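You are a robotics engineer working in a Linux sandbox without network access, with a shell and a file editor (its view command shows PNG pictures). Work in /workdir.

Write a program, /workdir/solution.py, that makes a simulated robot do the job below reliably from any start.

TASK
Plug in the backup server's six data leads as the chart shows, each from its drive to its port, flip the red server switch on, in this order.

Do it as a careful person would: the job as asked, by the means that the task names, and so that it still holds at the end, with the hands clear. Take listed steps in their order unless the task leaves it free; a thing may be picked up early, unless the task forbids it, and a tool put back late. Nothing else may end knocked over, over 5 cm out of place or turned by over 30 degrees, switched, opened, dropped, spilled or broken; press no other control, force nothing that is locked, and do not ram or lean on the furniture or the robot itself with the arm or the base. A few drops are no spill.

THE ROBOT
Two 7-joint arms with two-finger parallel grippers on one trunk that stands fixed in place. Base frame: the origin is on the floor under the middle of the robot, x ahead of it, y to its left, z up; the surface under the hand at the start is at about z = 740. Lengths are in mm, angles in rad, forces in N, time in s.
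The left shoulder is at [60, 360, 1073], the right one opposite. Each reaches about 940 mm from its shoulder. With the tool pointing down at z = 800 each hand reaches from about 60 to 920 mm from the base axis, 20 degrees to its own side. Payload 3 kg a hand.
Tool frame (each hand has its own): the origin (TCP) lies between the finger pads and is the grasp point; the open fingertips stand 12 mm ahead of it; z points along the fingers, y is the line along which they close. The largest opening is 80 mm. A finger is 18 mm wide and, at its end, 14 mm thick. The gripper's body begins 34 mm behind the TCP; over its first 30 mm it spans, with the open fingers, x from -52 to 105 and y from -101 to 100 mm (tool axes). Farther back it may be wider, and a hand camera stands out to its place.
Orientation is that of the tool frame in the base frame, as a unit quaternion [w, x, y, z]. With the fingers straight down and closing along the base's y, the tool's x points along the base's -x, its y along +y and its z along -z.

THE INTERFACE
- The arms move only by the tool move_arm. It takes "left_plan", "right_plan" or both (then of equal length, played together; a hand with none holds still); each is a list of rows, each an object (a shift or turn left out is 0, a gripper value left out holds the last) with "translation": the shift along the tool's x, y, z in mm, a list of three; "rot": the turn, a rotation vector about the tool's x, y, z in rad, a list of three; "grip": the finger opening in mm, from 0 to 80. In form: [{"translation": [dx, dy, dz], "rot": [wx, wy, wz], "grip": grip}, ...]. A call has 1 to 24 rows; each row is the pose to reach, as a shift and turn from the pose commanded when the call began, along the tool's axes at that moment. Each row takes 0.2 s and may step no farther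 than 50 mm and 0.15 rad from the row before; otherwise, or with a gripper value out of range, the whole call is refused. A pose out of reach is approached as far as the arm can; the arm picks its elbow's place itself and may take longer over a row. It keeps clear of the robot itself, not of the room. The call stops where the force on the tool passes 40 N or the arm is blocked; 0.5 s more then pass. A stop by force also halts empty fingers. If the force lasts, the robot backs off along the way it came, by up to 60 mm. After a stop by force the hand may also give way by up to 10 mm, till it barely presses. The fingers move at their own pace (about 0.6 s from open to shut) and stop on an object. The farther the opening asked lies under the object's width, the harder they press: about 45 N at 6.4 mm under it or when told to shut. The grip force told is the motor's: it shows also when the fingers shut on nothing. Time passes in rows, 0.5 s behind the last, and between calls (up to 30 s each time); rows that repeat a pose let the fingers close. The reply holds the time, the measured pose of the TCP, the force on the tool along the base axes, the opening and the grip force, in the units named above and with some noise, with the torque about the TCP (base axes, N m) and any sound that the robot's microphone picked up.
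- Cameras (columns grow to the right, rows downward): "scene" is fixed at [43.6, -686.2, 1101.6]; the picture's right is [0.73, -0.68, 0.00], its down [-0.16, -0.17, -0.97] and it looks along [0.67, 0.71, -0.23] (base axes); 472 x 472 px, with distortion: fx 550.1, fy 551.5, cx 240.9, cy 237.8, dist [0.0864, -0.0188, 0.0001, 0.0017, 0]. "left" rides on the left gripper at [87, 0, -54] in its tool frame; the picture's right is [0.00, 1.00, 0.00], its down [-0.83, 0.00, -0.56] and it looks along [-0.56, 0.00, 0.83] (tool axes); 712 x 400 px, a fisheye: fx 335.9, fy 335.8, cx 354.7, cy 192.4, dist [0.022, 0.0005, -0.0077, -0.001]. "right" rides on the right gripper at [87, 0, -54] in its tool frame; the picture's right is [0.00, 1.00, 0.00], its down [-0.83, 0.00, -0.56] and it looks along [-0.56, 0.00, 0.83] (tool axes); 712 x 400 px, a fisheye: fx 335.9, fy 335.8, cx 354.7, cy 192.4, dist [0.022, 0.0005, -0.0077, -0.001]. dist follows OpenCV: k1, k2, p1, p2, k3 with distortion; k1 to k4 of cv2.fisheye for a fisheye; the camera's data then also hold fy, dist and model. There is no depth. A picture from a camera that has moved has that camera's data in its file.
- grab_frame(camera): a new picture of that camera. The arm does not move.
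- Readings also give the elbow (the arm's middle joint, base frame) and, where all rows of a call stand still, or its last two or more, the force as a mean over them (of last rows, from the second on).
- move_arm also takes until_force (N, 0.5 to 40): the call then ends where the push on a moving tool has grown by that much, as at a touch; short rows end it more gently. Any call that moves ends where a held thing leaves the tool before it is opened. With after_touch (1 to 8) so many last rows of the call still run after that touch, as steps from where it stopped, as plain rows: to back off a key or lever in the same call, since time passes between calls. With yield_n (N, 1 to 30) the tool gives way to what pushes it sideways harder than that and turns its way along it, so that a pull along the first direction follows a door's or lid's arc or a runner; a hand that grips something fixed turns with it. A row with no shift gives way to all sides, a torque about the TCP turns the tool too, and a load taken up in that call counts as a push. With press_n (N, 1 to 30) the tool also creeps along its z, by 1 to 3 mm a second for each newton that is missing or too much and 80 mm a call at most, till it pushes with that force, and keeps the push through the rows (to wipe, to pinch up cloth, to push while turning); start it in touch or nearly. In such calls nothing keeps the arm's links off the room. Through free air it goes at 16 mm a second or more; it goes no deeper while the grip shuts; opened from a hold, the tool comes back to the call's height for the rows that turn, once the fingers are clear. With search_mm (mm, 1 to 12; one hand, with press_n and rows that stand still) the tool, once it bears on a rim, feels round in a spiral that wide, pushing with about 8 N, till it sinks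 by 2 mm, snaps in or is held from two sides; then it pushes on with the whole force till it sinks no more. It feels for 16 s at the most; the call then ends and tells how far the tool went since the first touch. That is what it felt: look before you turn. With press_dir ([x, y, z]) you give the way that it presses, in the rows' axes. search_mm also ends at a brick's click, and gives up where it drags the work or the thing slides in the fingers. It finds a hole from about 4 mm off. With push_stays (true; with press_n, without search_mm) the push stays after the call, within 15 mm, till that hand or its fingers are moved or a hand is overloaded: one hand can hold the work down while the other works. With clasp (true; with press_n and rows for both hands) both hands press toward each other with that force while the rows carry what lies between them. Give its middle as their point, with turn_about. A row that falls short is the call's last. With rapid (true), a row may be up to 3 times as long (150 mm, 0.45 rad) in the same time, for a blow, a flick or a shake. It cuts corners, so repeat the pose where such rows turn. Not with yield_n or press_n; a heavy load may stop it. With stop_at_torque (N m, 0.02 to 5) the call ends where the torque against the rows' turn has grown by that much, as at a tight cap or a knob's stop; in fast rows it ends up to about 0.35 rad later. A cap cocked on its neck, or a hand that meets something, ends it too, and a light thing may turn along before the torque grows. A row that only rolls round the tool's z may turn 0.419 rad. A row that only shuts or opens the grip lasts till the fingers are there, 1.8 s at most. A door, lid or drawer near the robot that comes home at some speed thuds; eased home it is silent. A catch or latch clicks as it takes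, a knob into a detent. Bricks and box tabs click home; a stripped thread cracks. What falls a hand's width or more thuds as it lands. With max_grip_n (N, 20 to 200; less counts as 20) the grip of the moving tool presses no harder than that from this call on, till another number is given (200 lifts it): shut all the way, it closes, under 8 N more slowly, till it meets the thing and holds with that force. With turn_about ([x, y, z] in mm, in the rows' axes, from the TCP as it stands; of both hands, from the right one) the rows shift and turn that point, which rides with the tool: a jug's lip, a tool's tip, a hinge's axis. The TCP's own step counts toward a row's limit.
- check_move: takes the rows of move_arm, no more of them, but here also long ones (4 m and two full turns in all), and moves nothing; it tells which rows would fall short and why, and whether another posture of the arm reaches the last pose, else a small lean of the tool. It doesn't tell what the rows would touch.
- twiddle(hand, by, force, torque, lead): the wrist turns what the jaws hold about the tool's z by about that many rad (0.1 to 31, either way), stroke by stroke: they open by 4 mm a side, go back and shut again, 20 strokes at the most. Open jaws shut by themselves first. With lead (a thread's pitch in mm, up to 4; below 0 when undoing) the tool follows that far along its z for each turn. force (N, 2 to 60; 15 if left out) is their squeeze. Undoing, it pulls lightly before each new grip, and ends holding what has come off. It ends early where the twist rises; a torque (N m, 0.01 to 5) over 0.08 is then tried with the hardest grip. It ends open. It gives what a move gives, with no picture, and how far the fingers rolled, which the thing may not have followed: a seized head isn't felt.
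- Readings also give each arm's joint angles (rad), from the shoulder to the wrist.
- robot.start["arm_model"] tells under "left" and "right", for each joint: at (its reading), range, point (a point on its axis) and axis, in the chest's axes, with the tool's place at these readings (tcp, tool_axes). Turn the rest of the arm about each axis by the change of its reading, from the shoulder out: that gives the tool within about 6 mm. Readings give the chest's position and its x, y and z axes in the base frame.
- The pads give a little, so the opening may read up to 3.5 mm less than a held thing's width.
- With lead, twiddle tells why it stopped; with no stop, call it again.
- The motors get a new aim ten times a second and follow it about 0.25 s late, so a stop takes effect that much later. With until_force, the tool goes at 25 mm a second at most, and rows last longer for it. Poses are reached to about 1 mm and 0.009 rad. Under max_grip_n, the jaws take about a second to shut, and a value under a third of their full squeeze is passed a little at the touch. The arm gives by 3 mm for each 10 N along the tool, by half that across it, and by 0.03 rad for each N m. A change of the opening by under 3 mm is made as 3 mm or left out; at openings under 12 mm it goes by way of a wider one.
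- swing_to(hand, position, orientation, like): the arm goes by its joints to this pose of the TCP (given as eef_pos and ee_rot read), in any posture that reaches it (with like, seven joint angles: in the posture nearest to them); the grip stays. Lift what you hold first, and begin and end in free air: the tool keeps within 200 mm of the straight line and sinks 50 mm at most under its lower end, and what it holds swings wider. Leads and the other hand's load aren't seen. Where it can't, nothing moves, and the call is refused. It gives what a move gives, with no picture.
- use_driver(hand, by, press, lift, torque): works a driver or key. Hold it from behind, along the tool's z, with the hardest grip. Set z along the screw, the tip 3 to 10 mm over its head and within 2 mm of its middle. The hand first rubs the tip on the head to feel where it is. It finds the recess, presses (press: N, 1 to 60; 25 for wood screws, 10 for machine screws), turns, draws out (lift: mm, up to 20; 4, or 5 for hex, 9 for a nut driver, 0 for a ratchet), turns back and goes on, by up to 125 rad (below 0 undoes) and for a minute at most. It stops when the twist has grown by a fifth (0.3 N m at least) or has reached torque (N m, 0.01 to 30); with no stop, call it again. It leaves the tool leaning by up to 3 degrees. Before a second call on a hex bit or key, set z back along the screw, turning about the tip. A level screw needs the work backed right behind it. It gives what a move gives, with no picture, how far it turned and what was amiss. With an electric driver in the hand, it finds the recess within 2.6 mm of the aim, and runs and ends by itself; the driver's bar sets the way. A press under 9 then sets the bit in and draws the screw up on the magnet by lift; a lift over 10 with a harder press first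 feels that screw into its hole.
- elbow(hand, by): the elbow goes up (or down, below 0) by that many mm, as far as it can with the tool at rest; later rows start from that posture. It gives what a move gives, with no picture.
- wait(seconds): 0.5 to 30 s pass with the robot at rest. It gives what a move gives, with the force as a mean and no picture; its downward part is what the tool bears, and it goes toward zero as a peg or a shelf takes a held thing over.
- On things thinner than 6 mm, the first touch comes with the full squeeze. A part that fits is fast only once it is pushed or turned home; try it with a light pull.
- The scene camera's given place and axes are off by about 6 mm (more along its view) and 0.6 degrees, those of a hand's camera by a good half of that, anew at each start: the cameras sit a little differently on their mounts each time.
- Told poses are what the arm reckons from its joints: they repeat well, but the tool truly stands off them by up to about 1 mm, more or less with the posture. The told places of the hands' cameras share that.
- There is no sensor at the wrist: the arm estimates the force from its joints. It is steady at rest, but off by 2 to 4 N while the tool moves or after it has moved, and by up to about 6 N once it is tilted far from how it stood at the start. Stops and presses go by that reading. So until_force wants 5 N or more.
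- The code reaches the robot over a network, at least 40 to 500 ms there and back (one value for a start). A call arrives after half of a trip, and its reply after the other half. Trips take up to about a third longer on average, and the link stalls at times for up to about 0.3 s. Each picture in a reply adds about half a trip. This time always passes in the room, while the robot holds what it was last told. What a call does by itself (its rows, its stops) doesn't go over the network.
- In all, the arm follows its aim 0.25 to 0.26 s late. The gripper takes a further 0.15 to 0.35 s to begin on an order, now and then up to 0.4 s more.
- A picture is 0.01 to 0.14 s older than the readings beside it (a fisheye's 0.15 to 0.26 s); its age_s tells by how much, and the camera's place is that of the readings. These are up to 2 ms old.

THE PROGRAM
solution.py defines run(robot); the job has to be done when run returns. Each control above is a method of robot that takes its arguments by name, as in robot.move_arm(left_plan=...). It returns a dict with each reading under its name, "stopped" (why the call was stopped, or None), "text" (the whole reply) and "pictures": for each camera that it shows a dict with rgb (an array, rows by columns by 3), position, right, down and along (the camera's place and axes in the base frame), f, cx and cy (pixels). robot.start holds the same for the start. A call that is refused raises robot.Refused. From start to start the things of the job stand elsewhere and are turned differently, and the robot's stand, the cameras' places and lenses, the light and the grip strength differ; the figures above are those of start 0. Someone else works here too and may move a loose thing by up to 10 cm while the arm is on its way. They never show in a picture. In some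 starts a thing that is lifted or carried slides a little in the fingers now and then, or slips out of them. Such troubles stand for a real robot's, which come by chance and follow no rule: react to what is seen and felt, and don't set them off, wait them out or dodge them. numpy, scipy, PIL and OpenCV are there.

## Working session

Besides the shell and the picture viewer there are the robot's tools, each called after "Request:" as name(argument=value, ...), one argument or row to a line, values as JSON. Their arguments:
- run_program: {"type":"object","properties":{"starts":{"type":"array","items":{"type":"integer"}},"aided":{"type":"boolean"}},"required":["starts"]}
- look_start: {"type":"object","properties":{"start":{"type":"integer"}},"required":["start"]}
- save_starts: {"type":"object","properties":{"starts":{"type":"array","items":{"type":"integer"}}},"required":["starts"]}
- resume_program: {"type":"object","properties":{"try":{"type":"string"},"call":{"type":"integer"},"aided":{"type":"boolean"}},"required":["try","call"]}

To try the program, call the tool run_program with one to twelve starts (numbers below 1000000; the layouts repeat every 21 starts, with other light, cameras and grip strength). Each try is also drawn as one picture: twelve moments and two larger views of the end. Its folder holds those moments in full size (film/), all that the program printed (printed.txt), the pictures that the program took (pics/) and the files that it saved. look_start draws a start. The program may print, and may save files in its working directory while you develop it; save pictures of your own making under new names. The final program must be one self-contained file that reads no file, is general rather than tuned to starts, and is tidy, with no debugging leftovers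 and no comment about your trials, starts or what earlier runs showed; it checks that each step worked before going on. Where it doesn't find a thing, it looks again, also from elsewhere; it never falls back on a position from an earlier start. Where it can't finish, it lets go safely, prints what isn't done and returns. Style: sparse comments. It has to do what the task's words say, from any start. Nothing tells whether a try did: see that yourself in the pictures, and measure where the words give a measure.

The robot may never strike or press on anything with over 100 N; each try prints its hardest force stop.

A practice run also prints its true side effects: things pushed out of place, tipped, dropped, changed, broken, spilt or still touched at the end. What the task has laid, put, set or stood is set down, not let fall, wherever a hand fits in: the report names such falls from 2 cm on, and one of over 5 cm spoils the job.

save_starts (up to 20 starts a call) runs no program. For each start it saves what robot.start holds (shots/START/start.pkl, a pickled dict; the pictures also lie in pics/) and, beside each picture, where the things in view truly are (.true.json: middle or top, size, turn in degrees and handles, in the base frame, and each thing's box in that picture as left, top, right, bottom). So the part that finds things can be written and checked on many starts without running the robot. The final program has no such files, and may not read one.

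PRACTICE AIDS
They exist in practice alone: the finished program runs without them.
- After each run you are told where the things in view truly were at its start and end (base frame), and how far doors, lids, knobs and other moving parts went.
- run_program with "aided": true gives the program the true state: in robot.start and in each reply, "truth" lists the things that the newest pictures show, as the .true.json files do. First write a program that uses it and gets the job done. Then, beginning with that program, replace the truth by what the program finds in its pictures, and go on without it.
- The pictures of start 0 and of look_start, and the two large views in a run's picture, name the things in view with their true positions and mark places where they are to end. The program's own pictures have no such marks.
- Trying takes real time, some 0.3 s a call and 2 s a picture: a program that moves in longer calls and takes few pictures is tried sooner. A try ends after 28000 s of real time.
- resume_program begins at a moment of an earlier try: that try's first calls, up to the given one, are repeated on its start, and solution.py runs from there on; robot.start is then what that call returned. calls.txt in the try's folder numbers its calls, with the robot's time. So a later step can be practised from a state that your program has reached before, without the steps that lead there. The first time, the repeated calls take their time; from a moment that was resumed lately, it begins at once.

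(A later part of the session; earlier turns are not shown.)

```bash
cd /workdir && cat src/f_lead.py
```

```text
PROBES = np.array([(0, 0), (3, 0), (-3, 0), (6.5, 0), (-6.5, 0), (0, 1), (0, -1)])
# Ways to take a lying plug: a place along it with its cost, and the hand's roll, skew and lean.
PICK_PLACES = ((0, 0), (12, 9), (-12, 9), (-28, 17), (-38, 22), (-55, 40))
PICK_TURNS = [(-4, 0, 0), (4, 0, 0), *product([0], (0, -22, 22, -45, 45), (0, -25))]
PICK_WAYS = [(*place, *turns) for place, turns in product(PICK_PLACES, PICK_TURNS)
             if place[0] < -30 or abs(turns[1]) < 30]


class End:
    """One end of a lead: its socket, and the heading and grip of the hand that serves it."""

    def __init__(self, server, socket):
        self.server, self.socket = server, socket
        self.seated, self.since = False, 0
        self.serve_from(0)

    def serve_from(self, turned):
        """From the side a plug is gripped by its width, from the front by its thickness."""
        self.wide, self.heading = turned != 0, self.server.yaw + turned
        self.width = 16.4 if self.wide else 11.6
        self.grip = grip_frame(self.wide, (50 if self.wide else 47) * DEG)

    def plug(self, height=-SEAT):
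        """The plug upright, with its tip so high over the socket's rim."""
        return self.server.carry(Frame(self.socket + (TIP + height) * Z, np.diag([1.0, -1.0, -1.0])))

    def pose(self):
        return tool_for(self.plug(), self.grip, self.heading)


class Lead:
    """One lead and its way from the table into its sockets, an end in each hand."""

    def __init__(self, room, colour, drive, port):
        self.room, self.arms, self.server, self.colour = room, room.arms, room.server, colour
        self.driver = "left" if drive < 3 else "right"
        self.porter = OTHER[self.driver]
        self.drive, self.port = End(self.server, DRIVES[drive]), End(self.server, PORTS[port])
        self.ends = {self.driver: self.drive, self.porter: self.port}
        room.ends += self.ends.values()
        self.spot = np.array([np.clip(self.server(-110, 0, 0)[0], 365, 400), 0, 930])
        self.held = {}
        self.caught = set()
        self.empty = {}
        self.shunned = []
        self.missed = []
        self.snagged = False
        self.fumbles = 0
        self.trouble = "it does not show in its sockets"

    @property
    def done(self):
        return self.drive.seated and self.port.seated

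    def choose_side(self, others):
        """Serve the drive from the side, unless the chart, the arm's reach or another plug forbids it."""
        drive, out = self.drive, OUT[self.driver]
        drive.serve_from(outward(self.driver))
        crowded = any(lead.drive.seated and out * (lead.drive.socket - drive.socket)[1] > 0 for lead in others)
        p, R = drive.pose()
        cramped = gap((p, R), self.room.chart, CHART_BOXES) < 6
        if crowded or cramped or not self.arms.reaches(self.driver, (p + [8, 0, 140], R)):
            drive.serve_from(0)

    def ready(self, hand, play=8.5):
        """Whether a hand holds its plug so that it can be put in."""
        end = self.ends[hand]
        if hand not in self.caught or hand not in self.arms.gripped or abs(self.arms.width(hand) - end.width) > 1.4:
            return False
        off = end.grip.inner(self.held[hand])
        return -4 < off.origin[2] < 7 and np.linalg.norm(off.origin[:2]) < play and off.R[2, 2] > np.cos(10 * DEG)

    def on_table(self, view):
        """The lead's plugs that a picture shows on the table, with how sure each is."""
        screens = ((self.server, SERVER_BOXES), (self.room.chart, CHART_BOXES), (self.arms.tool_of(view), FINGER_BOXES))

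        def allowed(places):
            free = (places[..., 0] > 300) & (places[..., 0] < 900) & (self.room.inward(places) > 15)
            return free & ~np.any([hidden(view.pos, places, *screen) for screen in screens], 0)

        return [(share, plug) for share, plug in lying_plugs(view, self.colour, allowed) if share > 0.5]

    def best_pick(self, plugs, hands=HANDS, sure=0.0):
        """The (hand, pose, plug) that is surest and leaves the most room, or None."""
        options = []
        for share, plug in plugs:
            axis = unit(plug.R[:, 2] * [1, 1, 0])
            share -= 0.1 * sum(np.linalg.norm(plug.origin - place) < 15 for place in self.shunned)
            neighbours = [other for seen, other in plugs
                          if seen > min(share - 0.15, 0.65) and 12 < np.linalg.norm(other.origin - plug.origin) < 90]
            for along, cost, roll, skew, lean in PICK_WAYS if share > sure else ():
                R = turn(axis * roll * DEG) @ attitude(np.arctan2(-axis[1], -axis[0]) + skew * DEG, lean * DEG)
                middle = plug.origin * [1, 1, 0] + along * axis + (TABLE + (4.5 if along < -20 else 6)) * Z
                pose = middle - R[:, 2] * (9 + abs(roll) / 4 + abs(lean) / 8), R
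                cost += 30 * any(lands_on(pose, opening_for(pose, plug), other) for other in neighbours)
                cost += 20 * sum(np.linalg.norm(pose[0] - place) < 7 for place in self.missed)
                cost += abs(roll) + abs(skew) + abs(lean)
                room = self.room.clearance(pose)
                for hand in hands:
                    side = np.clip(OUT[hand] * self.server.local(plug.origin)[1], -100, 100)
                    way = min(np.linalg.norm((pose[0] - self.arms.aim[hand][0])[:2]), 30)
                    wrist = spread_of(hand, R) - bearing(hand, pose[0]) / DEG
                    if room > 3 and side > -100 and -112 < wrist < 200:
                        options.append((60 * share + min(room, 15) + side / 10 - way / 4 - cost, hand, pose, plug))
        for _, hand, pose, plug in sorted(options, key=lambda o: -o[0]):
            if self.arms.reaches(hand, (pose[0] + 80 * Z, pose[1]), pose):
                return hand, pose, plug
        return None

    def search(self):
        plugs = [found for hand in HANDS for found in self.on_table(self.arms.look(hand))]
        for x, y in ((400, 350), (420, 80), (680, 400)):
            for hand in HANDS:
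                choice = self.best_pick(plugs, sure=0.8)
                if choice:
                    return choice
                target = np.array([x, y * OUT[hand], TABLE])
                plugs += self.on_table(self.room.view_from(hand, target + [-90, 0, 320], target, straight=False))
                self.room.park(hand)
        choice = self.best_pick(plugs, sure=0.4)
        if choice is None:
            raise Setback(f"no {self.colour} plug was found within reach")
        return choice

    def take(self, hand, pose, plug):
        """Close the last bit of the way and grip; tells whether the hand has something of the right width."""
        arms = self.arms
        least, most = (1, 8) if by_cord(pose, plug) else (9.5, 18.2)
        arms.move(hand, pose, step=3, rest=1, until_force=12, must=False)
        if np.linalg.norm(arms.pose(hand)[0] - pose[0]) < 4 and least < arms.shut(hand) < most:
            self.held[hand] = Frame(*pose).inner(plug)
            self.caught.discard(hand)
            return True
        arms.open(hand, 26)
        return False

    def home_in(self, hand, pose, plug):
        """Look at a plug from close above, following it if it has moved; gives the pose and the plug anew."""
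        arms, seen = self.arms, None
        for height in (80, 80, 120, 80):
            arms.move(hand, (pose[0] + height * Z, pose[1]), rest=2)
            near = [(share, other) for share, other in self.on_table(arms.look(hand))
                    if np.linalg.norm(other.origin - plug.origin) < 130]
            before, choice = pose, self.best_pick(near, [hand], 0.4)
            if choice:
                seen = pose, plug = choice[1:]
                if np.linalg.norm(pose[0] - before[0]) < 15:
                    break
        if seen is None:
            self.shunned += [plug.origin] * 2
            raise Setback(f"the {self.colour} plug was not seen from close by")
        return seen

    def pick(self):
        """Take one of the plugs off the table, trying other grips where the fingers find no room."""
        arms = self.arms
        self.room.park(*HANDS)
        hand, (p, R), plug = self.search()
        arms.swing(hand, (np.array([p[0], np.clip(p[1], -440, 440), 1040]), R), grip=25)
        for _ in range(3):
            (p, R), plug = self.home_in(hand, (p, R), plug)
            arms.move(hand, (p + 22 * Z, R), step=30, grip=opening_for((p, R), plug), rest=2)
            if self.take(hand, (p, R), plug):
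                return self.draw_out(hand, plug)
            self.missed.append(p)
        self.shunned.append(plug.origin)
        raise Setback(f"the {self.colour} plug was not taken")

    def draw_out(self, hand, plug):
        """Draw a loop that lies under the server out along the table, if need be from under a raised foot."""
        arms, helper, (p, R) = self.arms, OTHER[hand], self.arms.aim[hand]
        loop = self.server.local(plug(lattice([-50, 0, 50], [0], [-140, -180])))[:, :2]
        if not self.snagged and not ((loop > SERVER_BOXES[0][0][:2]) & (loop < SERVER_BOXES[0][1][:2])).all(1).any():
            return
        side, start = np.sign(loop[:, 1].mean()), p + 8 * Z
        way = 240 * R[:, 0] * [1, 1, 0]
        way += max(320 - (p + way)[0], 0) * np.array([1, 1.5 * side, 0])

        # The lean keeps the wrist from its stretched posture, where forces read wrongly.
        leaning = attitude(heading_of(R), -20 * DEG)
        end = self.room.off_shelf(start + way, leaning)[0]

        def pull(via, height, force):
            arms.move(hand, via, (end + height * Z, leaning), step=15, until_force=force, must=False)
            self.snagged = bool(arms.read["stopped"])
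            if self.snagged:
                arms.shift(hand, -12 * unit(way), step=15, must=False)

        arms.move(hand, (start + 16 * Z, R))
        early, late = (start + 0.25 * (end - start) + 20 * Z, leaning), (start + 0.45 * (end - start), R)
        pull(early if self.room.clearance(early) > 8 else (late[0] + 20 * Z, R), 25, 7)
        if self.snagged:
            arms.move(hand, (arms.aim[hand][0] * [1, 1, 0] + start[2] * Z, R), step=5, until_force=9, must=False)
            with suppress(Setback), self.room.pinched(helper, side) as lift:
                for height in (35, 50):
                    if self.snagged:
                        lift(height)
                        pull(late, 0, 9)
            self.rise(helper, arms.aim[helper][0] + 20 * Z)
        if self.snagged:
            arms.open(hand, 26)
            self.shunned += [arms.aim[hand][0]] * 3
            raise Setback(f"the {self.colour} lead is stuck under the server")

    def hang_pose(self, hand):
        """Where a hand must be for the lead's other plug to hang at the spot."""
        R, held = attitude(outward(hand)), self.held[hand]
        cord = max(-held.local(0)[2] - 20, 0)
        drop = np.interp(lean_of(held) / DEG, (52, 65, 80), (320, 345, 355)) - cord
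        return self.spot + (38 if cord else 67) * R[:, 0] + drop * Z, R

    def hoist(self, hand):
        """Lift the lead till it hangs free, and bring it to the spot past the server."""
        arms = self.arms
        (p, R), top = arms.aim[hand], self.hang_pose(hand)
        halfway = blend(hand, (p, R), top, 0.5)[1]
        if p[2] < 800:
            y = OUT[hand] * np.clip(OUT[hand] * p[1], max(240 + OUT[hand] * self.server.origin[1], 200), 400)
            beside = np.array([np.clip(p[0] - 50, self.spot[0], 520), y, 0])
            free = p[0] > 380 and self.room.clearance((p + 25 * Z + 35 * R[:, 0], R)) > 8
            off = self.room.off_shelf(p + 60 * Z + 50 * R[:, 0] * free, R)
            arms.move(hand, off, (beside + 1050 * Z, halfway), (beside + top[0][2] * Z, top[1]), step=30)
        elif p[2] < 1150:
            arms.move(hand, (p + 60 * Z - 30 * X, R), (np.array([min(p[0], 580), p[1], top[0][2]]), halfway), step=25)
        away = arms.aim[hand][0] - self.spot
        if np.linalg.norm(away[:2]) > 120 or abs(arms.aim[hand][0] - top[0])[2] > 30:
            arms.move(hand, top, step=20)

    def circle(self, hand):
        """Three pictures of the spot."""
        eyes = [self.spot + 195 * attitude(outward(hand, degrees))[:, 0] + 55 * Z for degrees in (146, 123, 100)]
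        return [self.room.view_from(hand, eye, self.spot + 10 * Z, straight=False) for eye in eyes]

    def hanging(self, hand):
        """The hanging plug, the bend of its cord, and the pictures that show it with their edges."""
        arms, holder = self.arms, OTHER[hand]
        if self.colour == "white" and hand not in self.empty:
            pose = arms.aim[holder]
            arms.shift(holder, 200 * OUT[holder] * Y, step=25)
            self.empty[hand] = self.circle(hand)
            arms.move(holder, pose, step=20, rest=12)
        for enough in (0.68, 0.62, 0.5):
            views = self.circle(hand)
            if self.colour == "white":
                masks = [(view, change_map(view, before)) for view, before in zip(views, self.empty[hand])]
            else:
                masks = [(view, hue_map(view.rgb, self.colour)) for view in views]
            edges = [(view, edge_map(view, self.colour)) for view in views]
            plug, shares = hanging_plug(masks, edges, self.spot, (60, 60, 48))
            if shares.min() > enough and shares.mean() > enough + 0.09:
                return plug, cord_bend(masks, plug), edges
        self.empty.clear()
        raise Setback(f"the hanging {self.colour} plug was not seen")

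    def twist_for(self, hand, plug, bend, reluctance):
        """How the holder should turn the hanging plug: to face the other hand, with the cord bending away from it."""
        grip, holder = self.ends[hand].grip, OTHER[hand]
        options = []
        for sign in (1, -1):
            R = plug.R @ np.diag([sign, sign, 1]) @ grip.R.T
            toward = max(grip_axes(R, grip)[0] @ bend + abs(R[:, 1] @ bend) / 6 - 1, 0) * (1 + 4 * self.fumbles)
            for degrees in np.arange(-357, 360, 3):
                facing = spread_of(hand, turn(Z * degrees * DEG) @ R)
                holding = spread_of(holder, self.arms.aim[holder][1]) - OUT[holder] * degrees
                if 55 < facing < 146 and -64 < holding < 219:
                    strain = abs(facing - 117) / 15 + max(abs(facing - 102) - 38, 0) / 2
                    strain += max(abs(holding - 75) - 120, 0) / 15
                    options.append((toward + strain + reluctance * (degrees != 0) + abs(degrees) / 200, degrees * DEG))
        return min(options)[1]

    def present(self, hand):
        """Have the holder bring the hanging plug to the spot, turned to suit this hand."""
        arms, holder = self.arms, OTHER[hand]
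        for reluctance in (2, 4, 7, 12, 20):
            plug, bend, sights = self.hanging(hand)
            twist = self.twist_for(hand, plug, bend, reluctance)
            if twist == 0 and np.linalg.norm(plug.origin - self.spot) < 35:
                return plug, sights
< truncated lines 279-304 >
..., R), step=12, rest=3)
            plug = self.between_fingers(hand, plug)
            self.held[hand] = Frame(*arms.pose(hand)).inner(plug)
            off = grip_axes(np.eye(3), grip) @ (self.held[hand].origin - grip.origin)
            if off[0] > -3.5 and abs(off[2]) < 2:
                break
        if off[0] < -6 or arms.shut(hand) < 1:
            self.fumbles += 1
            arms.open(hand, 50)
            arms.shift(hand, 60 * grip_axes(R, grip)[0], step=20)
            raise Setback(f"the hanging {self.colour} plug was missed")
        self.fumbles = 0
        self.caught.add(hand)
        self.inspect(hand)

    def between_fingers(self, hand, plug):
        view = self.arms.look(hand)
        image = edge_map(view, self.colour)
        ray, axes = unit(plug.origin - view.pos), grip_axes(self.arms.aim[hand][1], self.ends[hand].grip)
        shifts = lattice(np.arange(-4, 19, 2), np.arange(-5, 5.1, 0.5), np.arange(-6, 4.1, 0.5)) @ [ray, *axes[1:]]
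        rough = slide_plug(view, image, plug, shifts)
        return fit_plug([(view, image)], rough, [2, 2, 2, 0.02, 0.02, 0.02], (3, 2, 2))[0]

    def inspect(self, hand):
        """See how the plug sits in the fingers."""
        view = self.arms.look(hand)
        image, tool, wide = edge_map(view, self.colour), self.arms.tool_of(view), self.ends[hand].wide
        plug = tool.carry(Frame(self.held[hand].origin * [1, 0, 1], grip_frame(wide, lean_of(self.held[hand])).R))

        def clear_of_pads(points):
            x, y, z = tool.local(points).T
            return (abs(y) < 4) | ((z + 54) / (87 - x) > 66 / 78 + 0.02)

        ray, axes = unit(plug.origin - view.pos), grip_axes(tool.R, self.held[hand])
        shifts = lattice([0], np.arange(-3, 3.1, 0.5), np.arange(-8, 8.1, 0.5)) @ [ray, *axes[1:]]
        spread = [0.6, 1.5, 2, 0.02, 0.01, 0.01] if wide else [1.5, 0.6, 2, 0.01, 0.02, 0.01]
        rough = slide_plug(view, image, plug, shifts, clear_of_pads)
        self.held[hand] = tool.inner(fit_plug([(view, image)], rough, spread, (4, 3, 2, 2), clear_of_pads)[0])
        return view

    def abreast(self, hand):
        return self.spot + [0, 110 * OUT[hand], 160], attitude(outward(hand), 25 * DEG)

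    def come_abreast(self, must=True):
        """Bring the hands side by side, the lower one first out from under the other, with the lead slack."""
        arms = self.arms
        lower, upper = sorted(HANDS, key=lambda h: arms.aim[h][0][2])
        below, above = arms.aim[lower][0], arms.aim[upper][0]
        if above[2] > 1200:
            out = max(130 + OUT[lower] * (above - below)[1], 0)
            arms.shift(lower, out * OUT[lower] * Y + (15 + 0.35 * out) * Z, step=25, must=False)
        arms.travel({h: [self.abreast(h)] for h in HANDS}, step=25, must=must)

    def let_hang(self, hand):
        """With both ends held: bring one hand under the other and let its plug go."""
        arms, holder = self.arms, OTHER[hand]
        if arms.aim[hand][0][2] > arms.aim[holder][0][2] - 200:
            self.come_abreast()
            low = self.spot + 25 * Z, attitude(outward(hand, 105), np.clip(lean_of(self.held[hand]), LEAN, 70 * DEG))
            arms.travel({hand: [low], holder: [self.hang_pose(holder)]}, step=25)
        arms.open(hand, 50)
        arms.move(hand, (self.spot + [30, 130 * OUT[hand], 30], attitude(outward(hand, 110), LEAN)), step=30)

    def fetch(self):
        """Get each end into its hand, in the grip that its socket needs."""
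        for _ in range(10):
            holders = sorted(self.arms.gripped, key=lambda h: self.arms.aim[h][0][2])
            unready = [h for h in holders if not self.ready(h, 6)]
            if not holders:
                self.pick()
            elif len(holders) == 1:
                self.hoist(holders[0])
                self.catch(OTHER[holders[0]])
            elif unready:
                self.let_hang(unready[0])
            else:
                return
        raise Setback(f"the {self.colour} plugs could not be gripped well")

    def over(self, hand, height, shift=0.0, slant=0.0):
        """The hand's pose that has the tip of its plug so high over the socket."""
        end = self.ends[hand]
        spin = slant * attitude(end.heading)[:, 1]
        return tool_for(end.plug(height).nudged(shift + np.cross(spin, TIP * Z), spin), self.held[hand], end.heading)

    def aside(self):
        """Where the port's hand waits while the other is at the drive."""
        p = self.server(70, self.drive.socket[1] + 200 * OUT[self.porter], 1040)
        reach = p - [60, 360 * OUT[self.porter], 1040]
        return p - max(np.linalg.norm(reach) - 750, 0) * unit(reach), attitude(outward(self.porter))

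    def to_drive(self):
        arms, driver = self.arms, self.driver
        self.come_abreast()
        high = self.over(driver, 130)
        upright = high[0], attitude(outward(driver), 20 * DEG)
        if self.drive.wide and arms.reaches(driver, (upright[0] + 15 * X, upright[1])):
            high = upright
        arms.travel({driver: [high], self.porter: [self.aside()]}, step=30, rest=1)
        self.room.follow([arms.look(h) for h in HANDS])
        arms.move(driver, self.over(driver, 100), self.over(driver, 20), step=25, rest=2)

    def to_port(self):
        arms, hand, front = self.arms, self.porter, self.server.R[:, 0]
        arms.move(hand, (self.over(hand, 210)[0] - 70 * front, attitude(self.port.heading, 10 * DEG)), step=30, rest=1)
        self.room.follow([arms.look(hand)])
        arms.move(hand, self.over(hand, 70, -70 * front), step=30)
        arms.move(hand, self.over(hand, 20), step=15, rest=2)

    def depth(self, hand):
        tip = Frame(*self.arms.pose(hand))(self.held[hand](TIP * Z))
        return (self.ends[hand].socket - self.server.local(tip))[2]

    def press(self, hand, rock=0.0, **options):
        """Push the plug down, rocking it about its tip if asked, and ease off again; tells whether it snapped in."""
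        arms, since = self.arms, len(self.arms.sounds)
        free = arms.force(hand)
        rows = [{"rot": [0, rock * min(1, (i + 1) / 3), 0]} for i in range(8)]
        if rock:
            options["turn_about"] = self.held[hand](TIP * Z).tolist()
        arms.call("move_arm", **{hand + "_plan": rows}, press_dir=(-arms.aim[hand][1][2]).tolist(), **options)
        arms.settle(hand)
        arms.shift(hand, (arms.force(hand) - free) * [0.2, 0.2, 0.3], rest=1, must=False)
        arms.settle(hand)
        return arms.heard("snap", since)

    def port_offset(self, view):
        """Where the picture that shows the plug has its port: along and across the line of sight."""
        server, count = refit_server([view], self.server)
        off = (server(self.port.socket) - self.server(self.port.socket)) @ attitude(self.port.heading)[:, :2]
        return off * [0.5, 1] * (count >= 50)

    def seat(self, hand):
        """Press the plug home from where it hovers, feeling for the mouth if need be; tells whether it snapped in."""
        across = self.server.R[:, 1]
        start = self.arms.aim[hand][0] @ across
        snapped = self.press(hand, press_n=25) or self.depth(hand) < 14 and self.press(hand, press_n=28, search_mm=2.5)
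        for rock in (-5, 10, -15):
            if not snapped and 2 < self.depth(hand) < 14 and abs(self.arms.aim[hand][0] @ across - start) < 5:
                snapped = self.press(hand, rock * DEG, press_n=30)
        return snapped

    def recheck(self, hand):
        """Inspect the held plug; where it seems to have slid, look again against another background."""
        arms, before, (p, R) = self.arms, self.held[hand], self.arms.aim[hand]
        view = self.inspect(hand)
        if np.linalg.norm(self.held[hand].origin - before.origin) > 3:
            arms.move(hand, (p - 40 * R[:, 2], R), step=15, rest=2)
            self.held[hand] = before
            self.inspect(hand)
            arms.move(hand, self.over(hand, 20), step=15)
        return view

    def insert(self, hand):
        """Try for the socket's mouth, mainly along the line of sight, where the plug's place is least sure."""
        arms, end = self.arms, self.ends[hand]
        for probe in PROBES:
            view = self.recheck(hand)
            if not self.ready(hand, 12):
                break
            shift = attitude(end.heading)[:, :2] @ (probe + self.port_offset(view) if end is self.port else probe)
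            # Near the end of the wrist's range the plug goes in a little aslant.
            slant = 3.5 * DEG * (arms.read[hand + "_joint angles"][5] < -0.52)
            arms.move(hand, *(self.over(hand, height, shift, slant) for height in (8, 2)), step=8, rest=2)
            end.seated, end.since = self.seat(hand), len(arms.sounds)
            if end.seated:
                return self.leave(hand)
            astray = self.depth(hand) > 14
            p, R = arms.aim[hand]
            arms.move(hand, (p + (15 + max(self.depth(hand), 0)) * Z, R), self.over(hand, 20), step=8, rest=2)
            if astray:
                break
        self.caught.discard(hand)
        raise Setback(f"the {self.colour} plug did not go in")

    def rise(self, hand, clear, onward=0.0):
        """Take an empty hand up by way of a clear place, dodging any lead that hooks on to it."""
        arms, R = self.arms, self.arms.aim[hand][1]
        back, side = -R[:, 2] * [1, 1, 0], R[:, 1]
        for dodge in (0 * Z, 70 * back, 50 * side + 30 * back, -50 * side + 30 * back, -40 * back):
            start = clear + dodge
            if dodge.any() and self.room.clearance((start, R)) < 5:
                continue
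            top = start + max(1070 - start[2], 0) * (Z + 0.1 * back)
            out = top + np.clip(350 - OUT[hand] * top[1], 0, onward) * OUT[hand] * Y
            arms.move(hand, (clear, R), (start, R), (top, R), (out, R), step=25, until_force=11, must=False)
            if not arms.read["stopped"]:
                break
        self.room.park(hand)

    def leave(self, hand):
        """Let go of a seated plug and draw back from it."""
        arms, end = self.arms, self.ends[hand]
        arms.open(hand, end.width + 14)
        arms.settle(hand)
        p, R = arms.aim[hand]
        self.rise(hand, p + 35 * Z if end.wide else p - 45 * R[:, 2])

    def unplug(self, hand):
        """Pull the only seated plug out again, so that the other end can be caught as it hangs."""
        arms, end = self.arms, self.ends[hand]
        if OTHER[hand] in arms.gripped:
            arms.move(OTHER[hand], self.aside(), step=30)
        end.seated = self.shown(end, self.room.overview(hand))
        if not end.seated:
            return
        p, R = end.pose()
        above = (p - 60 * R[:, 2]) * [1, 1, 0] + 1050 * Z, attitude(heading_of(R), 15 * DEG)
        arms.swing(hand, above, grip=end.width + 14)
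        arms.move(hand, (p - 24 * R[:, 2], R), step=30, until_force=15)
        if not self.take(hand, (p, R), end.plug()):
            raise Setback(f"the seated {self.colour} plug was not taken")
        since = len(arms.sounds)
        end.seated = not (arms.shift(hand, 30 * Z, step=3, must=False) or arms.heard("pop", since))
        if end.seated:
            raise Setback(f"the {self.colour} plug would not come out")
        if not arms.shift(hand, 150 * Z, step=20, until_force=11, must=False) and arms.read["stopped"]:
            arms.move(hand, (p + 25 * Z, R), step=20, until_force=15, must=False)
            arms.open(hand, end.width + 14)
            raise Setback(f"the hand hooked a lead while it pulled the {self.colour} plug")

    def withdraw(self):
        """Get both hands up into free air after a setback."""
        arms = self.arms
        for hand in HANDS:
            p, R = arms.aim[hand]
            if hand in arms.gripped and self.ends[hand].seated:
                self.leave(hand)
            elif hand not in arms.gripped:
                arms.open(hand, np.clip(arms.width(hand), 30, 80))
                self.rise(hand, self.room.off_shelf(p - 40 * R[:, 2] * (p[2] < 1000), R)[0], 250)
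            elif arms.outstretched(hand):
                arms.swing(hand, (p + [-70, 40 * OUT[hand], 30], R))
            elif 800 < p[2] < 930:
                p, R = self.room.off_shelf(p, R)
                arms.move(hand, (p, R), (p * [1, 1, 0] + 930 * Z, R), step=25, must=False)

    def set_down(self):
        """Lay what the hands still hold on the table in front of the server."""
        arms = self.arms
        holders = list(arms.gripped)
        arms.gripped = {}
        if len(holders) == 2:
            self.come_abreast(must=False)
        for height, options in ((1000, {}), (TABLE + 28, {"until_force": 11})) if holders else ():
            poses = {h: [(self.server(-150, 125 * OUT[h], height), attitude(self.server.yaw))] for h in holders}
            arms.travel(poses, step=20, must=False, **options)
        for hand in holders:
            arms.open(hand, 50)
        self.withdraw()

    def shown(self, end, views):
        """Whether the pictures between them show the plug all the way down in its socket."""
        plug, covers = end.plug(), []
        for view in views:
            if self.colour == "white":
                image = np.clip(view.rgb.min(2) / 30 - 1.5, 0, 1) * (view.rgb.min(2) > 0.6 * view.rgb.max(2))
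            else:
                image = hue_map(view.rgb, self.colour)
            toward = unit((view.pos - plug.origin) * [1, 1, 0])
            axes = [toward, np.cross(Z, toward), Z]
            bands = [lattice([7], [-3, 0, 3], [z - 1.5, z + 1.5]) @ axes for z in (-7, 0, 7)]
            covers.append([sample(image, view.project(plug.origin + band)).mean() for band in bands])
        return np.max(covers, 0).min() > (0.45 if self.arms.heard("pop", end.since) else 0.15)

    def connect(self, others):
        """Seat both ends, from whatever state the lead is in."""
        troubles = []
        for attempt in range(6):
            try:
                if attempt:
                    self.withdraw()
                if attempt == 3 and troubles[-1] == troubles[-2] and not (self.drive.seated or self.port.seated):
                    self.set_down()
                self.choose_side(others)
                if self.port.seated and not self.drive.seated:
                    self.unplug(self.porter)
                if self.drive.seated and not self.port.seated and not self.ready(self.porter):
                    self.unplug(self.driver)
                if not self.drive.seated:
                    self.fetch()
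                    self.to_drive()
                    self.insert(self.driver)
                if not self.port.seated:
                    self.to_port()
                    self.insert(self.porter)
                return
            except Setback as why:
                self.trouble = str(why)
                troubles.append(self.trouble)
        for step in (self.withdraw, self.set_down):
            with suppress(Setback):
                step()
```

```bash
cd /workdir && cat src/c_plug.py; cat /tmp/rs.py; cat dev/respick.py
```

```text
# A plug's own axes: from the middle of its body along its width, its thickness, and toward its tip.
SIGNS = np.array([[a, b, c] for a in (-1, 1) for b in (-1, 1) for c in (-1, 1)])
BODY = np.vstack([SIGNS * half for half in ([8.4, 4.7, 10.7], [7.2, 5.95, 10.7], [7.2, 4.7, 11.9])])
BLADE = np.vstack([SIGNS * [6, 2.25, 3.5] + 15.5 * Z, SIGNS[1::2] * [5.1, 1.3, 20.9]])
TAIL = ((-14, 3.3), (-17, 2.8), (-22, 2.0), (-26, 2.0))
TIP, SEAT = 21.0, 8.0


def silhouette(view, corners):
    """Points along a convex part's outline in a picture, with the outward normals there."""
    uv = view.project(corners).astype(np.float32)
    ring = cv2.convexHull(uv, returnPoints=False)[:, 0]
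    points, normals = [], []
    for a, b in zip(ring, np.roll(ring, -1)):
        count = int(np.linalg.norm(corners[b] - corners[a]) / 2)
        points += [corners[a] + (k + 0.5) / count * (corners[b] - corners[a]) for k in range(count)]
        normals += [(uv[b] - uv[a])[::-1] * [1, -1]] * count
    return np.array(points), unit(normals)


def plug_outline(view, plug, blade=False):
    """The outline of a plug's body and tail, and of its blade if asked."""
    across = unit(np.cross(plug.R[:, 2], plug.origin - view.pos))
    sideways = unit(view.project(plug.origin + across) - view.project(plug.origin))
    tail = np.array([plug(along * Z) + sign * radius * across for along, radius in TAIL for sign in (1, -1)])
    root = np.array([plug(along * Z) + sign * 4.5 * across for along in (-12, -30) for sign in (1, -1)])
    parts = [(*silhouette(view, plug(BODY)), (root, plug(BLADE))),
             (tail, np.array([sideways, -sideways] * len(TAIL)), (plug(BODY),))]
    if blade:
        parts.append((*silhouette(view, plug(BLADE)), (plug(BODY),)))
    shown = [~np.any([within(view.project(other), view.project(points) + 1.5 * normals) for other in others], 0)
             for points, normals, others in parts]
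    return [np.vstack([part[k][keep] for part, keep in zip(parts, shown)]) for k in (0, 1)]


def within(corners, uv):
    """Which pixels lie in the corners' convex hull."""
    hull = cv2.convexHull(corners.astype(np.float32))[:, 0]
    normals = (np.roll(hull, -1, 0) - hull)[:, ::-1] * [1, -1]
    return (((uv[:, None] - hull) * normals).sum(-1) <= 0).all(1)


def plug_edges(view, image, plug, reach, keep=None):
    """The outline's points, where their edges lie in the image, the normals and the edges' strengths."""
    points, normals = plug_outline(view, plug, image.ndim == 3)
    if keep:
        shown = keep(points)
        points, normals = points[shown], normals[shown]
    uv = view.project(points)
    steps = np.arange(-reach - 1.5, reach + 1.51, 0.5)
    cut = sample(image, uv[:, None] + steps[:, None] * normals[:, None])
    drop = (cut[:, :-6] + cut[:, 1:-5] + cut[:, 2:-4] - cut[:, 4:-2] - cut[:, 5:-1] - cut[:, 6:]) / 3
    if drop.ndim == 3:
        drop = np.linalg.norm(drop, axis=2)
    steps = steps[3:-3]
    best = (drop * (1 - 0.3 * (steps / reach) ** 2)).argmax(1)
    near = np.maximum(drop, 0) ** 2 * (abs(steps - steps[best][:, None]) <= 1) + 1e-12
    offset = (near * steps).sum(1) / near.sum(1)
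    return points, uv + offset[:, None] * normals, normals, drop[range(len(best)), best] * view.inside(uv)


def fit_plug(sights, start, spread, reaches=(7, 5, 4, 3, 2, 2), keep=None):
    """Fit a plug to (view, image) pairs; also tells, for each, the share of the outline that is seen there."""
    basis, x = np.kron(np.eye(2), start.R), np.zeros(6)
    for reach in reaches:
        plug = start.nudged(*(basis @ x).reshape(2, 3))
        slopes, misfits, shares = [], [], []
        for view, image in sights:
            points, uv, normals, strength = plug_edges(view, image, plug, reach, keep)
            misfit, J, _ = edge_terms(view, plug, points, uv, normals)
            slopes.append(J[strength > 0.25] @ basis)
            misfits.append(misfit[strength > 0.25])
            shares.append(np.mean(np.clip(2 * strength, 0, 1) / (1 + (misfit / 1.2) ** 4)))
        x = x + solve(np.vstack(slopes), np.concatenate(misfits), x, np.array(spread), reach / 3)
    return start.nudged(*(basis @ x).reshape(2, 3)), np.array(shares)


def contrast(view):
    """The picture scaled so that any plain edge counts as one."""
    return cv2.GaussianBlur(np.sqrt(view.rgb.astype(np.float32)), (0, 0), 0.7) / 2


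def table_map(view, colour, allowed):
    """How much each pixel looks like a lead of this colour lying on the table."""
    if colour != "white":
        # Glare pales a plug's top, so a faint tint counts where it is broad.
        return np.maximum(hue_map(view.rgb, colour), cv2.erode(hue_map(view.rgb, colour, 0.1), np.ones((3, 3))))
    rgb, pixels = cv2.GaussianBlur(view.rgb, (0, 0), 0.7), view.pixels()
    pale, rays = rgb.min(2), view.rays(pixels[::4, ::4])
    free = allowed(view.pos + rays * (TABLE - view.pos[2]) / np.minimum(rays[..., 2:], -0.01))
    grey = pale > np.maximum(0.6 * rgb.max(2), 12)

    # What cannot be table is made black and white by turns, which leaves the median alone.
    table = np.where(grey & free[pixels[..., 1] // 4, pixels[..., 0] // 4], pale, 255 * (pixels.sum(-1) % 2))
    rise = np.log((pale + 8.0) / (cv2.medianBlur(table.astype(np.uint8), 81) + 8.0)).astype(np.float32)
    top = np.maximum(cv2.dilate(rise, np.ones((5, 5))), 0.2)
    return np.clip(2 * rise / top - 0.4, 0, 1) * grey


def edge_map(view, colour):
    """Planes in which a plug's outline shows against any background."""
    return contrast(view) if colour == "white" else np.dstack([contrast(view), 0.7 * hue_map(view.rgb, colour)])


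def slide_plug(view, image, plug, shifts, keep=None):
    """The plug moved by that of the shifts which lays its outline best on the edges."""
    points, normals = plug_outline(view, plug, True)
    shown = keep(points) if keep else slice(None)
    uv, normals = view.project(points[shown] + shifts[:, None]), normals[shown]
    drop = sample(image, uv - normals) - sample(image, uv + normals)
    score = np.sqrt(np.minimum(np.linalg.norm(drop, axis=-1), 1.5)) + 2 * drop[..., 3:].sum(-1)
    return plug.nudged(shifts[(score.mean(1) - 0.01 * abs(shifts @ plug.R[:, 2])).argmax()], 0 * Z)


def change_map(view, empty):
    """How much each pixel differs from a picture of the same place without the plug."""
    uv = empty.project(view.pos + 500 * view.rays(view.pixels())).astype(np.float32)
    now, then = (cv2.GaussianBlur(v.rgb.astype(np.float32), (0, 0), 0.8) + 5 for v in (view, empty))
    then = cv2.remap(then, uv[..., 0], uv[..., 1], cv2.INTER_LINEAR, borderMode=cv2.BORDER_REPLICATE)
    then *= np.median(now / then, (0, 1))
    box = np.ones((3, 3))
    sure = np.maximum(now - cv2.dilate(then, box), cv2.erode(then, box) - now).max(2)
    change = np.linalg.norm(now - then, axis=2)
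    level = np.maximum(cv2.dilate(change, np.ones((4, 4))), 14)
    return np.clip(2 * change / level - 0.5, 0, 1) * np.clip(cv2.dilate(cv2.blur(sure, (3, 3)), box) / 4 - 1, 0, 1)


def lying_plugs(view, colour, allowed):
    """The plugs of a colour on the table, best first, as (share of the outline seen, frame)."""
    image = table_map(view, colour, allowed)
    corner, size, pitch = np.array([1000.0, 760.0, TABLE + 10]), (760, 370), 2.0
    flat = view.flat(corner, -pitch * Y, -pitch * X, size, image)
    cols, rows = np.meshgrid(np.arange(-21, 22), np.arange(-21, 22))
    turns = np.arange(0, 360, 15) * DEG
    scores = []
    for yaw in turns:
        a, w, _ = np.moveaxis(np.stack([-pitch * rows, -pitch * cols, 0 * rows], -1) @ turn(Z * yaw), -1, 0)
        body = (abs(a) < 10.5) & (abs(w) < 7)
        ring = (abs(w) > 13) & (abs(w) < 19) & (abs(a) < 20) | (a > 27) & (a < 34) & (abs(w) < 14)
        tail = (a < -15) & (a > -34) & (abs(w) < 2.5)
        bank = (a < -20) & (a > -34) & (abs(w) > 7) & (abs(w) < 13)
        fat, thin = (cv2.filter2D(flat, -1, (on / on.sum() - off / off.sum()).astype(np.float32))
                     for on, off in ((body, ring), (tail, bank)))
        scores.append(np.maximum(fat, 0) * np.clip(thin + 0.3, 0, 1))
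    cols, rows = np.meshgrid(*map(np.arange, size))
    places = corner - pitch * (rows[..., None] * X + cols[..., None] * Y)
    score, found = np.max(scores, 0) * allowed(places), []
    for _ in range(5):
        at = np.unravel_index(score.argmax(), score.shape)
        if score[at] < 0.2:
            break
        axis = turn(Z * turns[np.argmax([s[at] for s in scores])]) @ X
        start = Frame(places[at] - 4 * Z, np.array([np.cross(Z, axis), Z, axis]).T)
        scale = view.f[0] / np.linalg.norm(start.origin - view.pos)
        reaches = [max(2, round(mm * scale)) for mm in (5, 4, 3, 2, 1)]
        plug, shares = fit_plug([(view, image)], start, [5, 0.7, 5, 0.03, 0.3, 0.03], reaches)
        found.append((np.sqrt(score[at] * shares[0]), plug))
        score[np.linalg.norm(places - places[at], axis=2) < 20] = 0
    return sorted(found, key=lambda f: -f[0])


def cord_map(view, image, near):
    scale = view.f[0] / np.linalg.norm(near - view.pos)
    return cv2.GaussianBlur(image, (0, 0), 1.5 * scale) - cv2.GaussianBlur(image, (0, 0), 6 * scale)


def cord_bend(masks, plug):
    """How the cord stands off the hanging plug's axis at the height of the gripper's body."""
    grid = lattice(*[np.arange(-15, 15.1, 1.5)] * 2, [0]) @ plug.R.T
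    bends = grid + 66 * (Z - plug.R[:, 2] * plug.R[2, 2])
    s = np.linspace(0.3, 1.15, 10)[:, None, None]
    cords = plug.origin - (20 + 58 * s) * plug.R[:, 2] + s ** 1.6 * bends
    score = np.mean([sample(cord_map(view, image, plug.origin), view.project(cords)) for view, image in masks], (0, 1))
    return bends[(score - 0.003 * np.linalg.norm(grid, axis=1)).argmax()]


def hanging_plug(masks, edges, near, span):
    """The plug that hangs about there, and the shares of its outline seen in each picture."""
    places = near + lattice(*[np.arange(-s, s + 1, 3.0) for s in span])
    cords, vote = [cord_map(*mask, near) for mask in masks], 0
    for view, image in masks:
        scale = view.f[0] / np.linalg.norm(near - view.pos)
        small, wide, large = (cv2.blur(image, (int(a * scale), int(b * scale)))
                              for a, b in ((13, 22), (40, 22), (30, 60)))
        vote = vote + sample(small - 0.6 * wide - 0.6 * large, view.project(places))
    axes = unit(lattice(*[np.arange(-1.2, 1.21, 0.08)] * 2, [-1]))
    starts = []
    for _ in range(6):
        at = vote.argmax()
        tails = places[at] - axes[:, None] * np.array([20, 27, 34])[:, None]
        cord = sum(sample(c, view.project(tails)).mean(1) for (view, _), c in zip(masks, cords))
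        starts.append((vote[at] + 1.5 * cord.max(), places[at], axes[cord.argmax()]))
        vote[np.linalg.norm(places - places[at], axis=1) < 15] = -np.inf
    spread, fits = [10, 10, 10, 0.3, 0.3, 0.5], []
    for _, place, axis in sorted(starts, key=lambda s: -s[0])[:2]:
        width = unit(np.cross(Y, axis))
        R = np.array([width, np.cross(axis, width), axis]).T
        for twist in np.arange(0, 180, 22.5) * DEG:
            rough, _ = fit_plug(masks, Frame(place, R @ turn(Z * twist)), spread[:5] + [0.05], (7, 5, 4))
            fits.append(fit_plug(edges, rough, spread, (4, 3, 2, 2)))
    return fit_plug(edges, max(fits, key=lambda f: f[1].sum())[0], spread, (3, 2, 2, 2))


exec(open('/workdir/dev/lib.py').read())
src=open('/workdir/src/c_plug.py').read(); src=src[src.index('def lying_plugs'):src.index('def cord_map')]
src=src.replace("        found.append((np.sqrt(score[at] * shares[0]), plug))",'''        up = start.nudged((view.pos - start.origin) * 11 / (view.pos[2] - start.origin[2]), 0 * Z)
        up, more = fit_plug([(view, image)], up, [5, 3, 5, 0.1, 0.3, 0.1], reaches)
        found.append((np.sqrt(score[at] * shares[0]), plug, np.sqrt(score[at] * more[0]), up, score[at]))''')
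exec(src)
ERR={'055':np.r_[-3.1,-1.9,6.5,np.array([0.2,0.4,-0.4])*DEG]}
if len(sys.argv)==1:
  ims=[]
  for run,ns in (('055',(599,602,608,611)),('060',(632,636,639,645,648,790,794,855,858,864,870,873,920,924))):
    for n in ns:
        v=pic(f'runs/{run}_start227/pics/{n}_left.png').correct(ERR['055'])
        pl=lying_plugs(v,'red',lambda p:(p[...,1]>0)&(p[...,0]>300)&(p[...,0]<590)&(p[...,1]<300))
        pl=[x for x in pl if max(x[0],x[2])>0.42]
        print(run,n,*[f"| t{t:.2f} flat {s:.2f} {p.origin.round()} up {s2:.2f} {q.origin.round()}" for s,p,s2,q,t in pl])
else:
    exec(open('/tmp/wb2.py').read().split("run='runs")[0].split('\n',1)[1])
    out=[]
    for f in sorted(f for r in ('049','052','053') for f in glob.glob(f'runs/{r}_*/*home_in.pk'))[int(sys.argv[1])::2]:
        try: v,L=setup(f,load if '053' in f else loadb)
        except Exception: continue
        ts=[t for t in v.truth or [] if t['name']==L.colour+' plug']
        if not ts: continue
        screens=((L.server,SERVER_BOXES),(L.room.chart,CHART_BOXES),(L.arms.tool_of(v),FINGER_BOXES))
        al=lambda p:(p[...,0]>300)&(p[...,0]<900)&(L.room.inward(p)>15)&~np.any([hidden(v.pos,p,*s) for s in screens],0)
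        for s,p,s2,q,t in lying_plugs(v,L.colour,al):
            if np.linalg.norm(p.origin-v.pos)<260:
                tt=min(ts,key=lambda t:np.linalg.norm(t['centre']-p.origin)); out.append((f,s,s2,q.origin[2],np.linalg.norm((tt['centre']-p.origin)[:2]),tt['centre'][2]))
    pickle.dump(out,open(f'/tmp/rs{sys.argv[1]}.pk','wb'))
_take=Lead.take
def take(self,hand,pose,plug):
    r=_take(self,hand,pose,plug); print('take',hand,pose[0].round(),'in plug',plug.local(pose[0]).round(),'->',r,self.arms.width(hand),flush=True); return r
Lead.take=take
def run(robot):
    robot.start['pictures']={h:robot.grab_frame(camera=h)['pictures'][h] for h in HANDS}
    room=Room(robot); rows=room.survey()
    leads={r[0]:Lead(room,*r) for r in rows}
    L=leads[COLOUR]
    for c in SEATED: leads[c].drive.seated=leads[c].port.seated=True
    L.connect(list(leads.values())); print(L.done,L.trouble)
```

```bash
cd /workdir && cat src/z_main.py; cat dev/lib.py; cat dev/final.py; ls runs | tail -20
```

```text
def plug_in(room):
    """Connect the leads from the middle drives outward and check them; gives those that are not in."""
    rows = sorted(room.survey(), key=lambda row: (3, 4, 2, 1, 0, 5).index(row[1]))
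    leads = missing = [Lead(room, *row) for row in rows]
    for _ in range(3):
        for lead in missing:
            lead.connect(leads)
            if not lead.done:
                room.overview(*HANDS)
        progress = any(lead.done for lead in missing)
        views = room.overview(*HANDS)
        for lead in leads:
            for end in lead.ends.values():
                end.seated = end.seated and lead.shown(end, views)
        missing = [lead for lead in leads if not lead.done]
        if not missing or not progress:
            break
    return missing


def run(robot):
    room = Room(robot)
    try:
        missing = plug_in(room)
        for lead in missing:
            print(f"Not done: the {lead.colour} lead is not plugged in: {lead.trouble}.")
        if missing:
            print("Not done: the switch was left off.")
        elif room.switch_on():
            print("All six leads are plugged in, and the server is on.")
        else:
            print("Not done: the leads are plugged in, but the switch did not come on.")
    except Setback as why:
        print(f"Not done: {why}. The leads may be incomplete, and the server is not known to be on.")
import glob,pickle,time,sys,os
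exec(''.join(open(f).read() for f in sorted(glob.glob('/workdir/src/*.py'))))
np.set_printoptions(precision=2,suppress=True,linewidth=170)
def old(f,h=None): return View(pickle.load(open(f,'rb'))['pic'],h)

def load(f):
    d=pickle.load(open(f,'rb')); p=d['pic']; p['rgb']=cv2.imdecode(p['rgb'],1); v=View(p,d['hand']).correct(d['error']); v.d=d; v.truth=d['truth']; v.name=f; return v
def state(run):
    d=pickle.load(open(run+'/state.pk','rb')); return Frame(*d['server']),Frame(*d['chart']),d
def montage(ims,cols,out='v/a.png'):
    h=max(i.shape[0] for i in ims); w=max(i.shape[1] for i in ims)
    ims=[np.pad(i,((0,h-i.shape[0]),(0,w-i.shape[1]),(0,0))) for i in ims]
    while len(ims)%cols: ims.append(np.zeros_like(ims[0]))
    cv2.imwrite(out,np.vstack([np.hstack(ims[i:i+cols]) for i in range(0,len(ims),cols)])[...,::-1])
def shown(v,s=1):
    im=cv2.resize(np.ascontiguousarray(v.rgb[::-1,::-1]),None,fx=s,fy=s,interpolation=cv2.INTER_AREA); cv2.putText(im,v.name.split('/')[-1][:-3],(5,16),0,0.5,(255,255,0),1); return im
def draw(v,plug,half=60,s=3,img=None,col=(255,0,255)):
    c=v.project(plug.origin); x0,y0=np.clip((c-half).astype(int),0,np.array(v.rgb.shape[1::-1])-2*half)
    src=v.rgb if img is None else np.repeat((img*255).astype(np.uint8)[...,None],3,2)
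    im=cv2.resize(src[y0:y0+2*half,x0:x0+2*half],None,fx=s,fy=s,interpolation=cv2.INTER_CUBIC)
    for p in v.project(plug_outline(v,plug,True)[0]): cv2.circle(im,tuple((((p-[x0,y0])+.5)*s-.5).round().astype(int).tolist()),1,col,-1)
    return np.ascontiguousarray(im[::-1,::-1])
def versus(plug,truth,colour):
    ts=[t for t in truth or [] if t['name']==colour+' plug']
    if not ts: return 'no truth'
    c=plug(0.5*Z); t=min(ts,key=lambda t:np.linalg.norm(t['centre']-c)); w=plug.R[:,0]
    return f"d{(c-t['centre']).round(1)} yaw{wrap(np.arctan2(w[1],w[0])-t['yaw']*DEG,np.pi)/DEG:.0f} tilt{np.arccos(-plug.R[2,2])/DEG:.0f}/{t['tilt']}"
_casts={}
def loadb(f):
    """an old run's picture, balanced"""
    v=load(f); run=os.path.dirname(f)
    if (run,v.hand) not in _casts: _casts[run,v.hand]=load(glob.glob(run+'/00[12]'+v.hand[0]+'_*.pk')[0]).cast()
    return v.balance(_casts[run,v.hand])
import json
def pic(f):
    """a picture of an unaided try, balanced"""
    def one(f):
        d=json.load(open(f[:-4]+'.json')); d['rgb']=np.ascontiguousarray(cv2.imread(f)[...,::-1]); v=View(d,'left' if 'left' in f else 'right'); v.name=f; return v
    v=one(f); first=sorted(glob.glob(os.path.dirname(f)+f'/*_{v.hand}.png'))[0]
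    return v.balance(one(first).cast())
import glob,ast,re,collections
text='\n\n\n'.join(open(f).read().strip('\n') for f in sorted(glob.glob('/workdir/src/*.py')))+'\n'
open('/workdir/solution.py','w').write(text)
tree=ast.parse(text)
words=collections.Counter(re.findall(r'[A-Za-z_][A-Za-z_0-9]*',re.sub(r'""".*?"""|#.*','',text)))
names=set()
for n in ast.walk(tree):
    if isinstance(n,(ast.FunctionDef,ast.ClassDef)): names.add(n.name)
    if isinstance(n,ast.Name) and isinstance(n.ctx,ast.Store): names.add(n.id)
    if isinstance(n,ast.Attribute) and isinstance(n.ctx,ast.Store): names.add(n.attr)
    if isinstance(n,ast.alias): names.add(n.asname or n.name)
print('once:',[n for n in names if words[n]<2])
stored={n.attr for n in ast.walk(tree) if isinstance(n,ast.Attribute) and isinstance(n.ctx,ast.Store)}
loaded={n.attr for n in ast.walk(tree) if isinstance(n,ast.Attribute) and isinstance(n.ctx,ast.Load)}
print('attr never read:',stored-loaded)
for f in ast.walk(tree):
    if isinstance(f,ast.FunctionDef):
        st={n.id for n in ast.walk(f) if isinstance(n,ast.Name) and isinstance(n.ctx,ast.Store)}|{a.arg for a in f.args.args}
        ld={n.id for n in ast.walk(f) if isinstance(n,ast.Name) and isinstance(n.ctx,ast.Load)}
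        u=st-ld-{'_','self'}
        if u: print('unused in',f.name,u)
L=text.split('\n'); print(len(L),'lines; longest',sorted(map(len,L))[-8:],'; over 120:',sum(len(l)>120 for l in L))
print([l.strip() for l in L if '#' in l])
print(re.findall(r'truth|open\(.*\.py|pickle|start \d',text), 'triple blanks' if '\n\n\n\n' in text else '')
054_start223
054_start224
054_start225
054_start226
055_start211
055_start212
055_start213
055_start215
055_start217
055_start222
055_start227
055_start228
055_start229
055_start230
055_start231
055_start246
056_start231
057_start231
058_start227
060_start227
```

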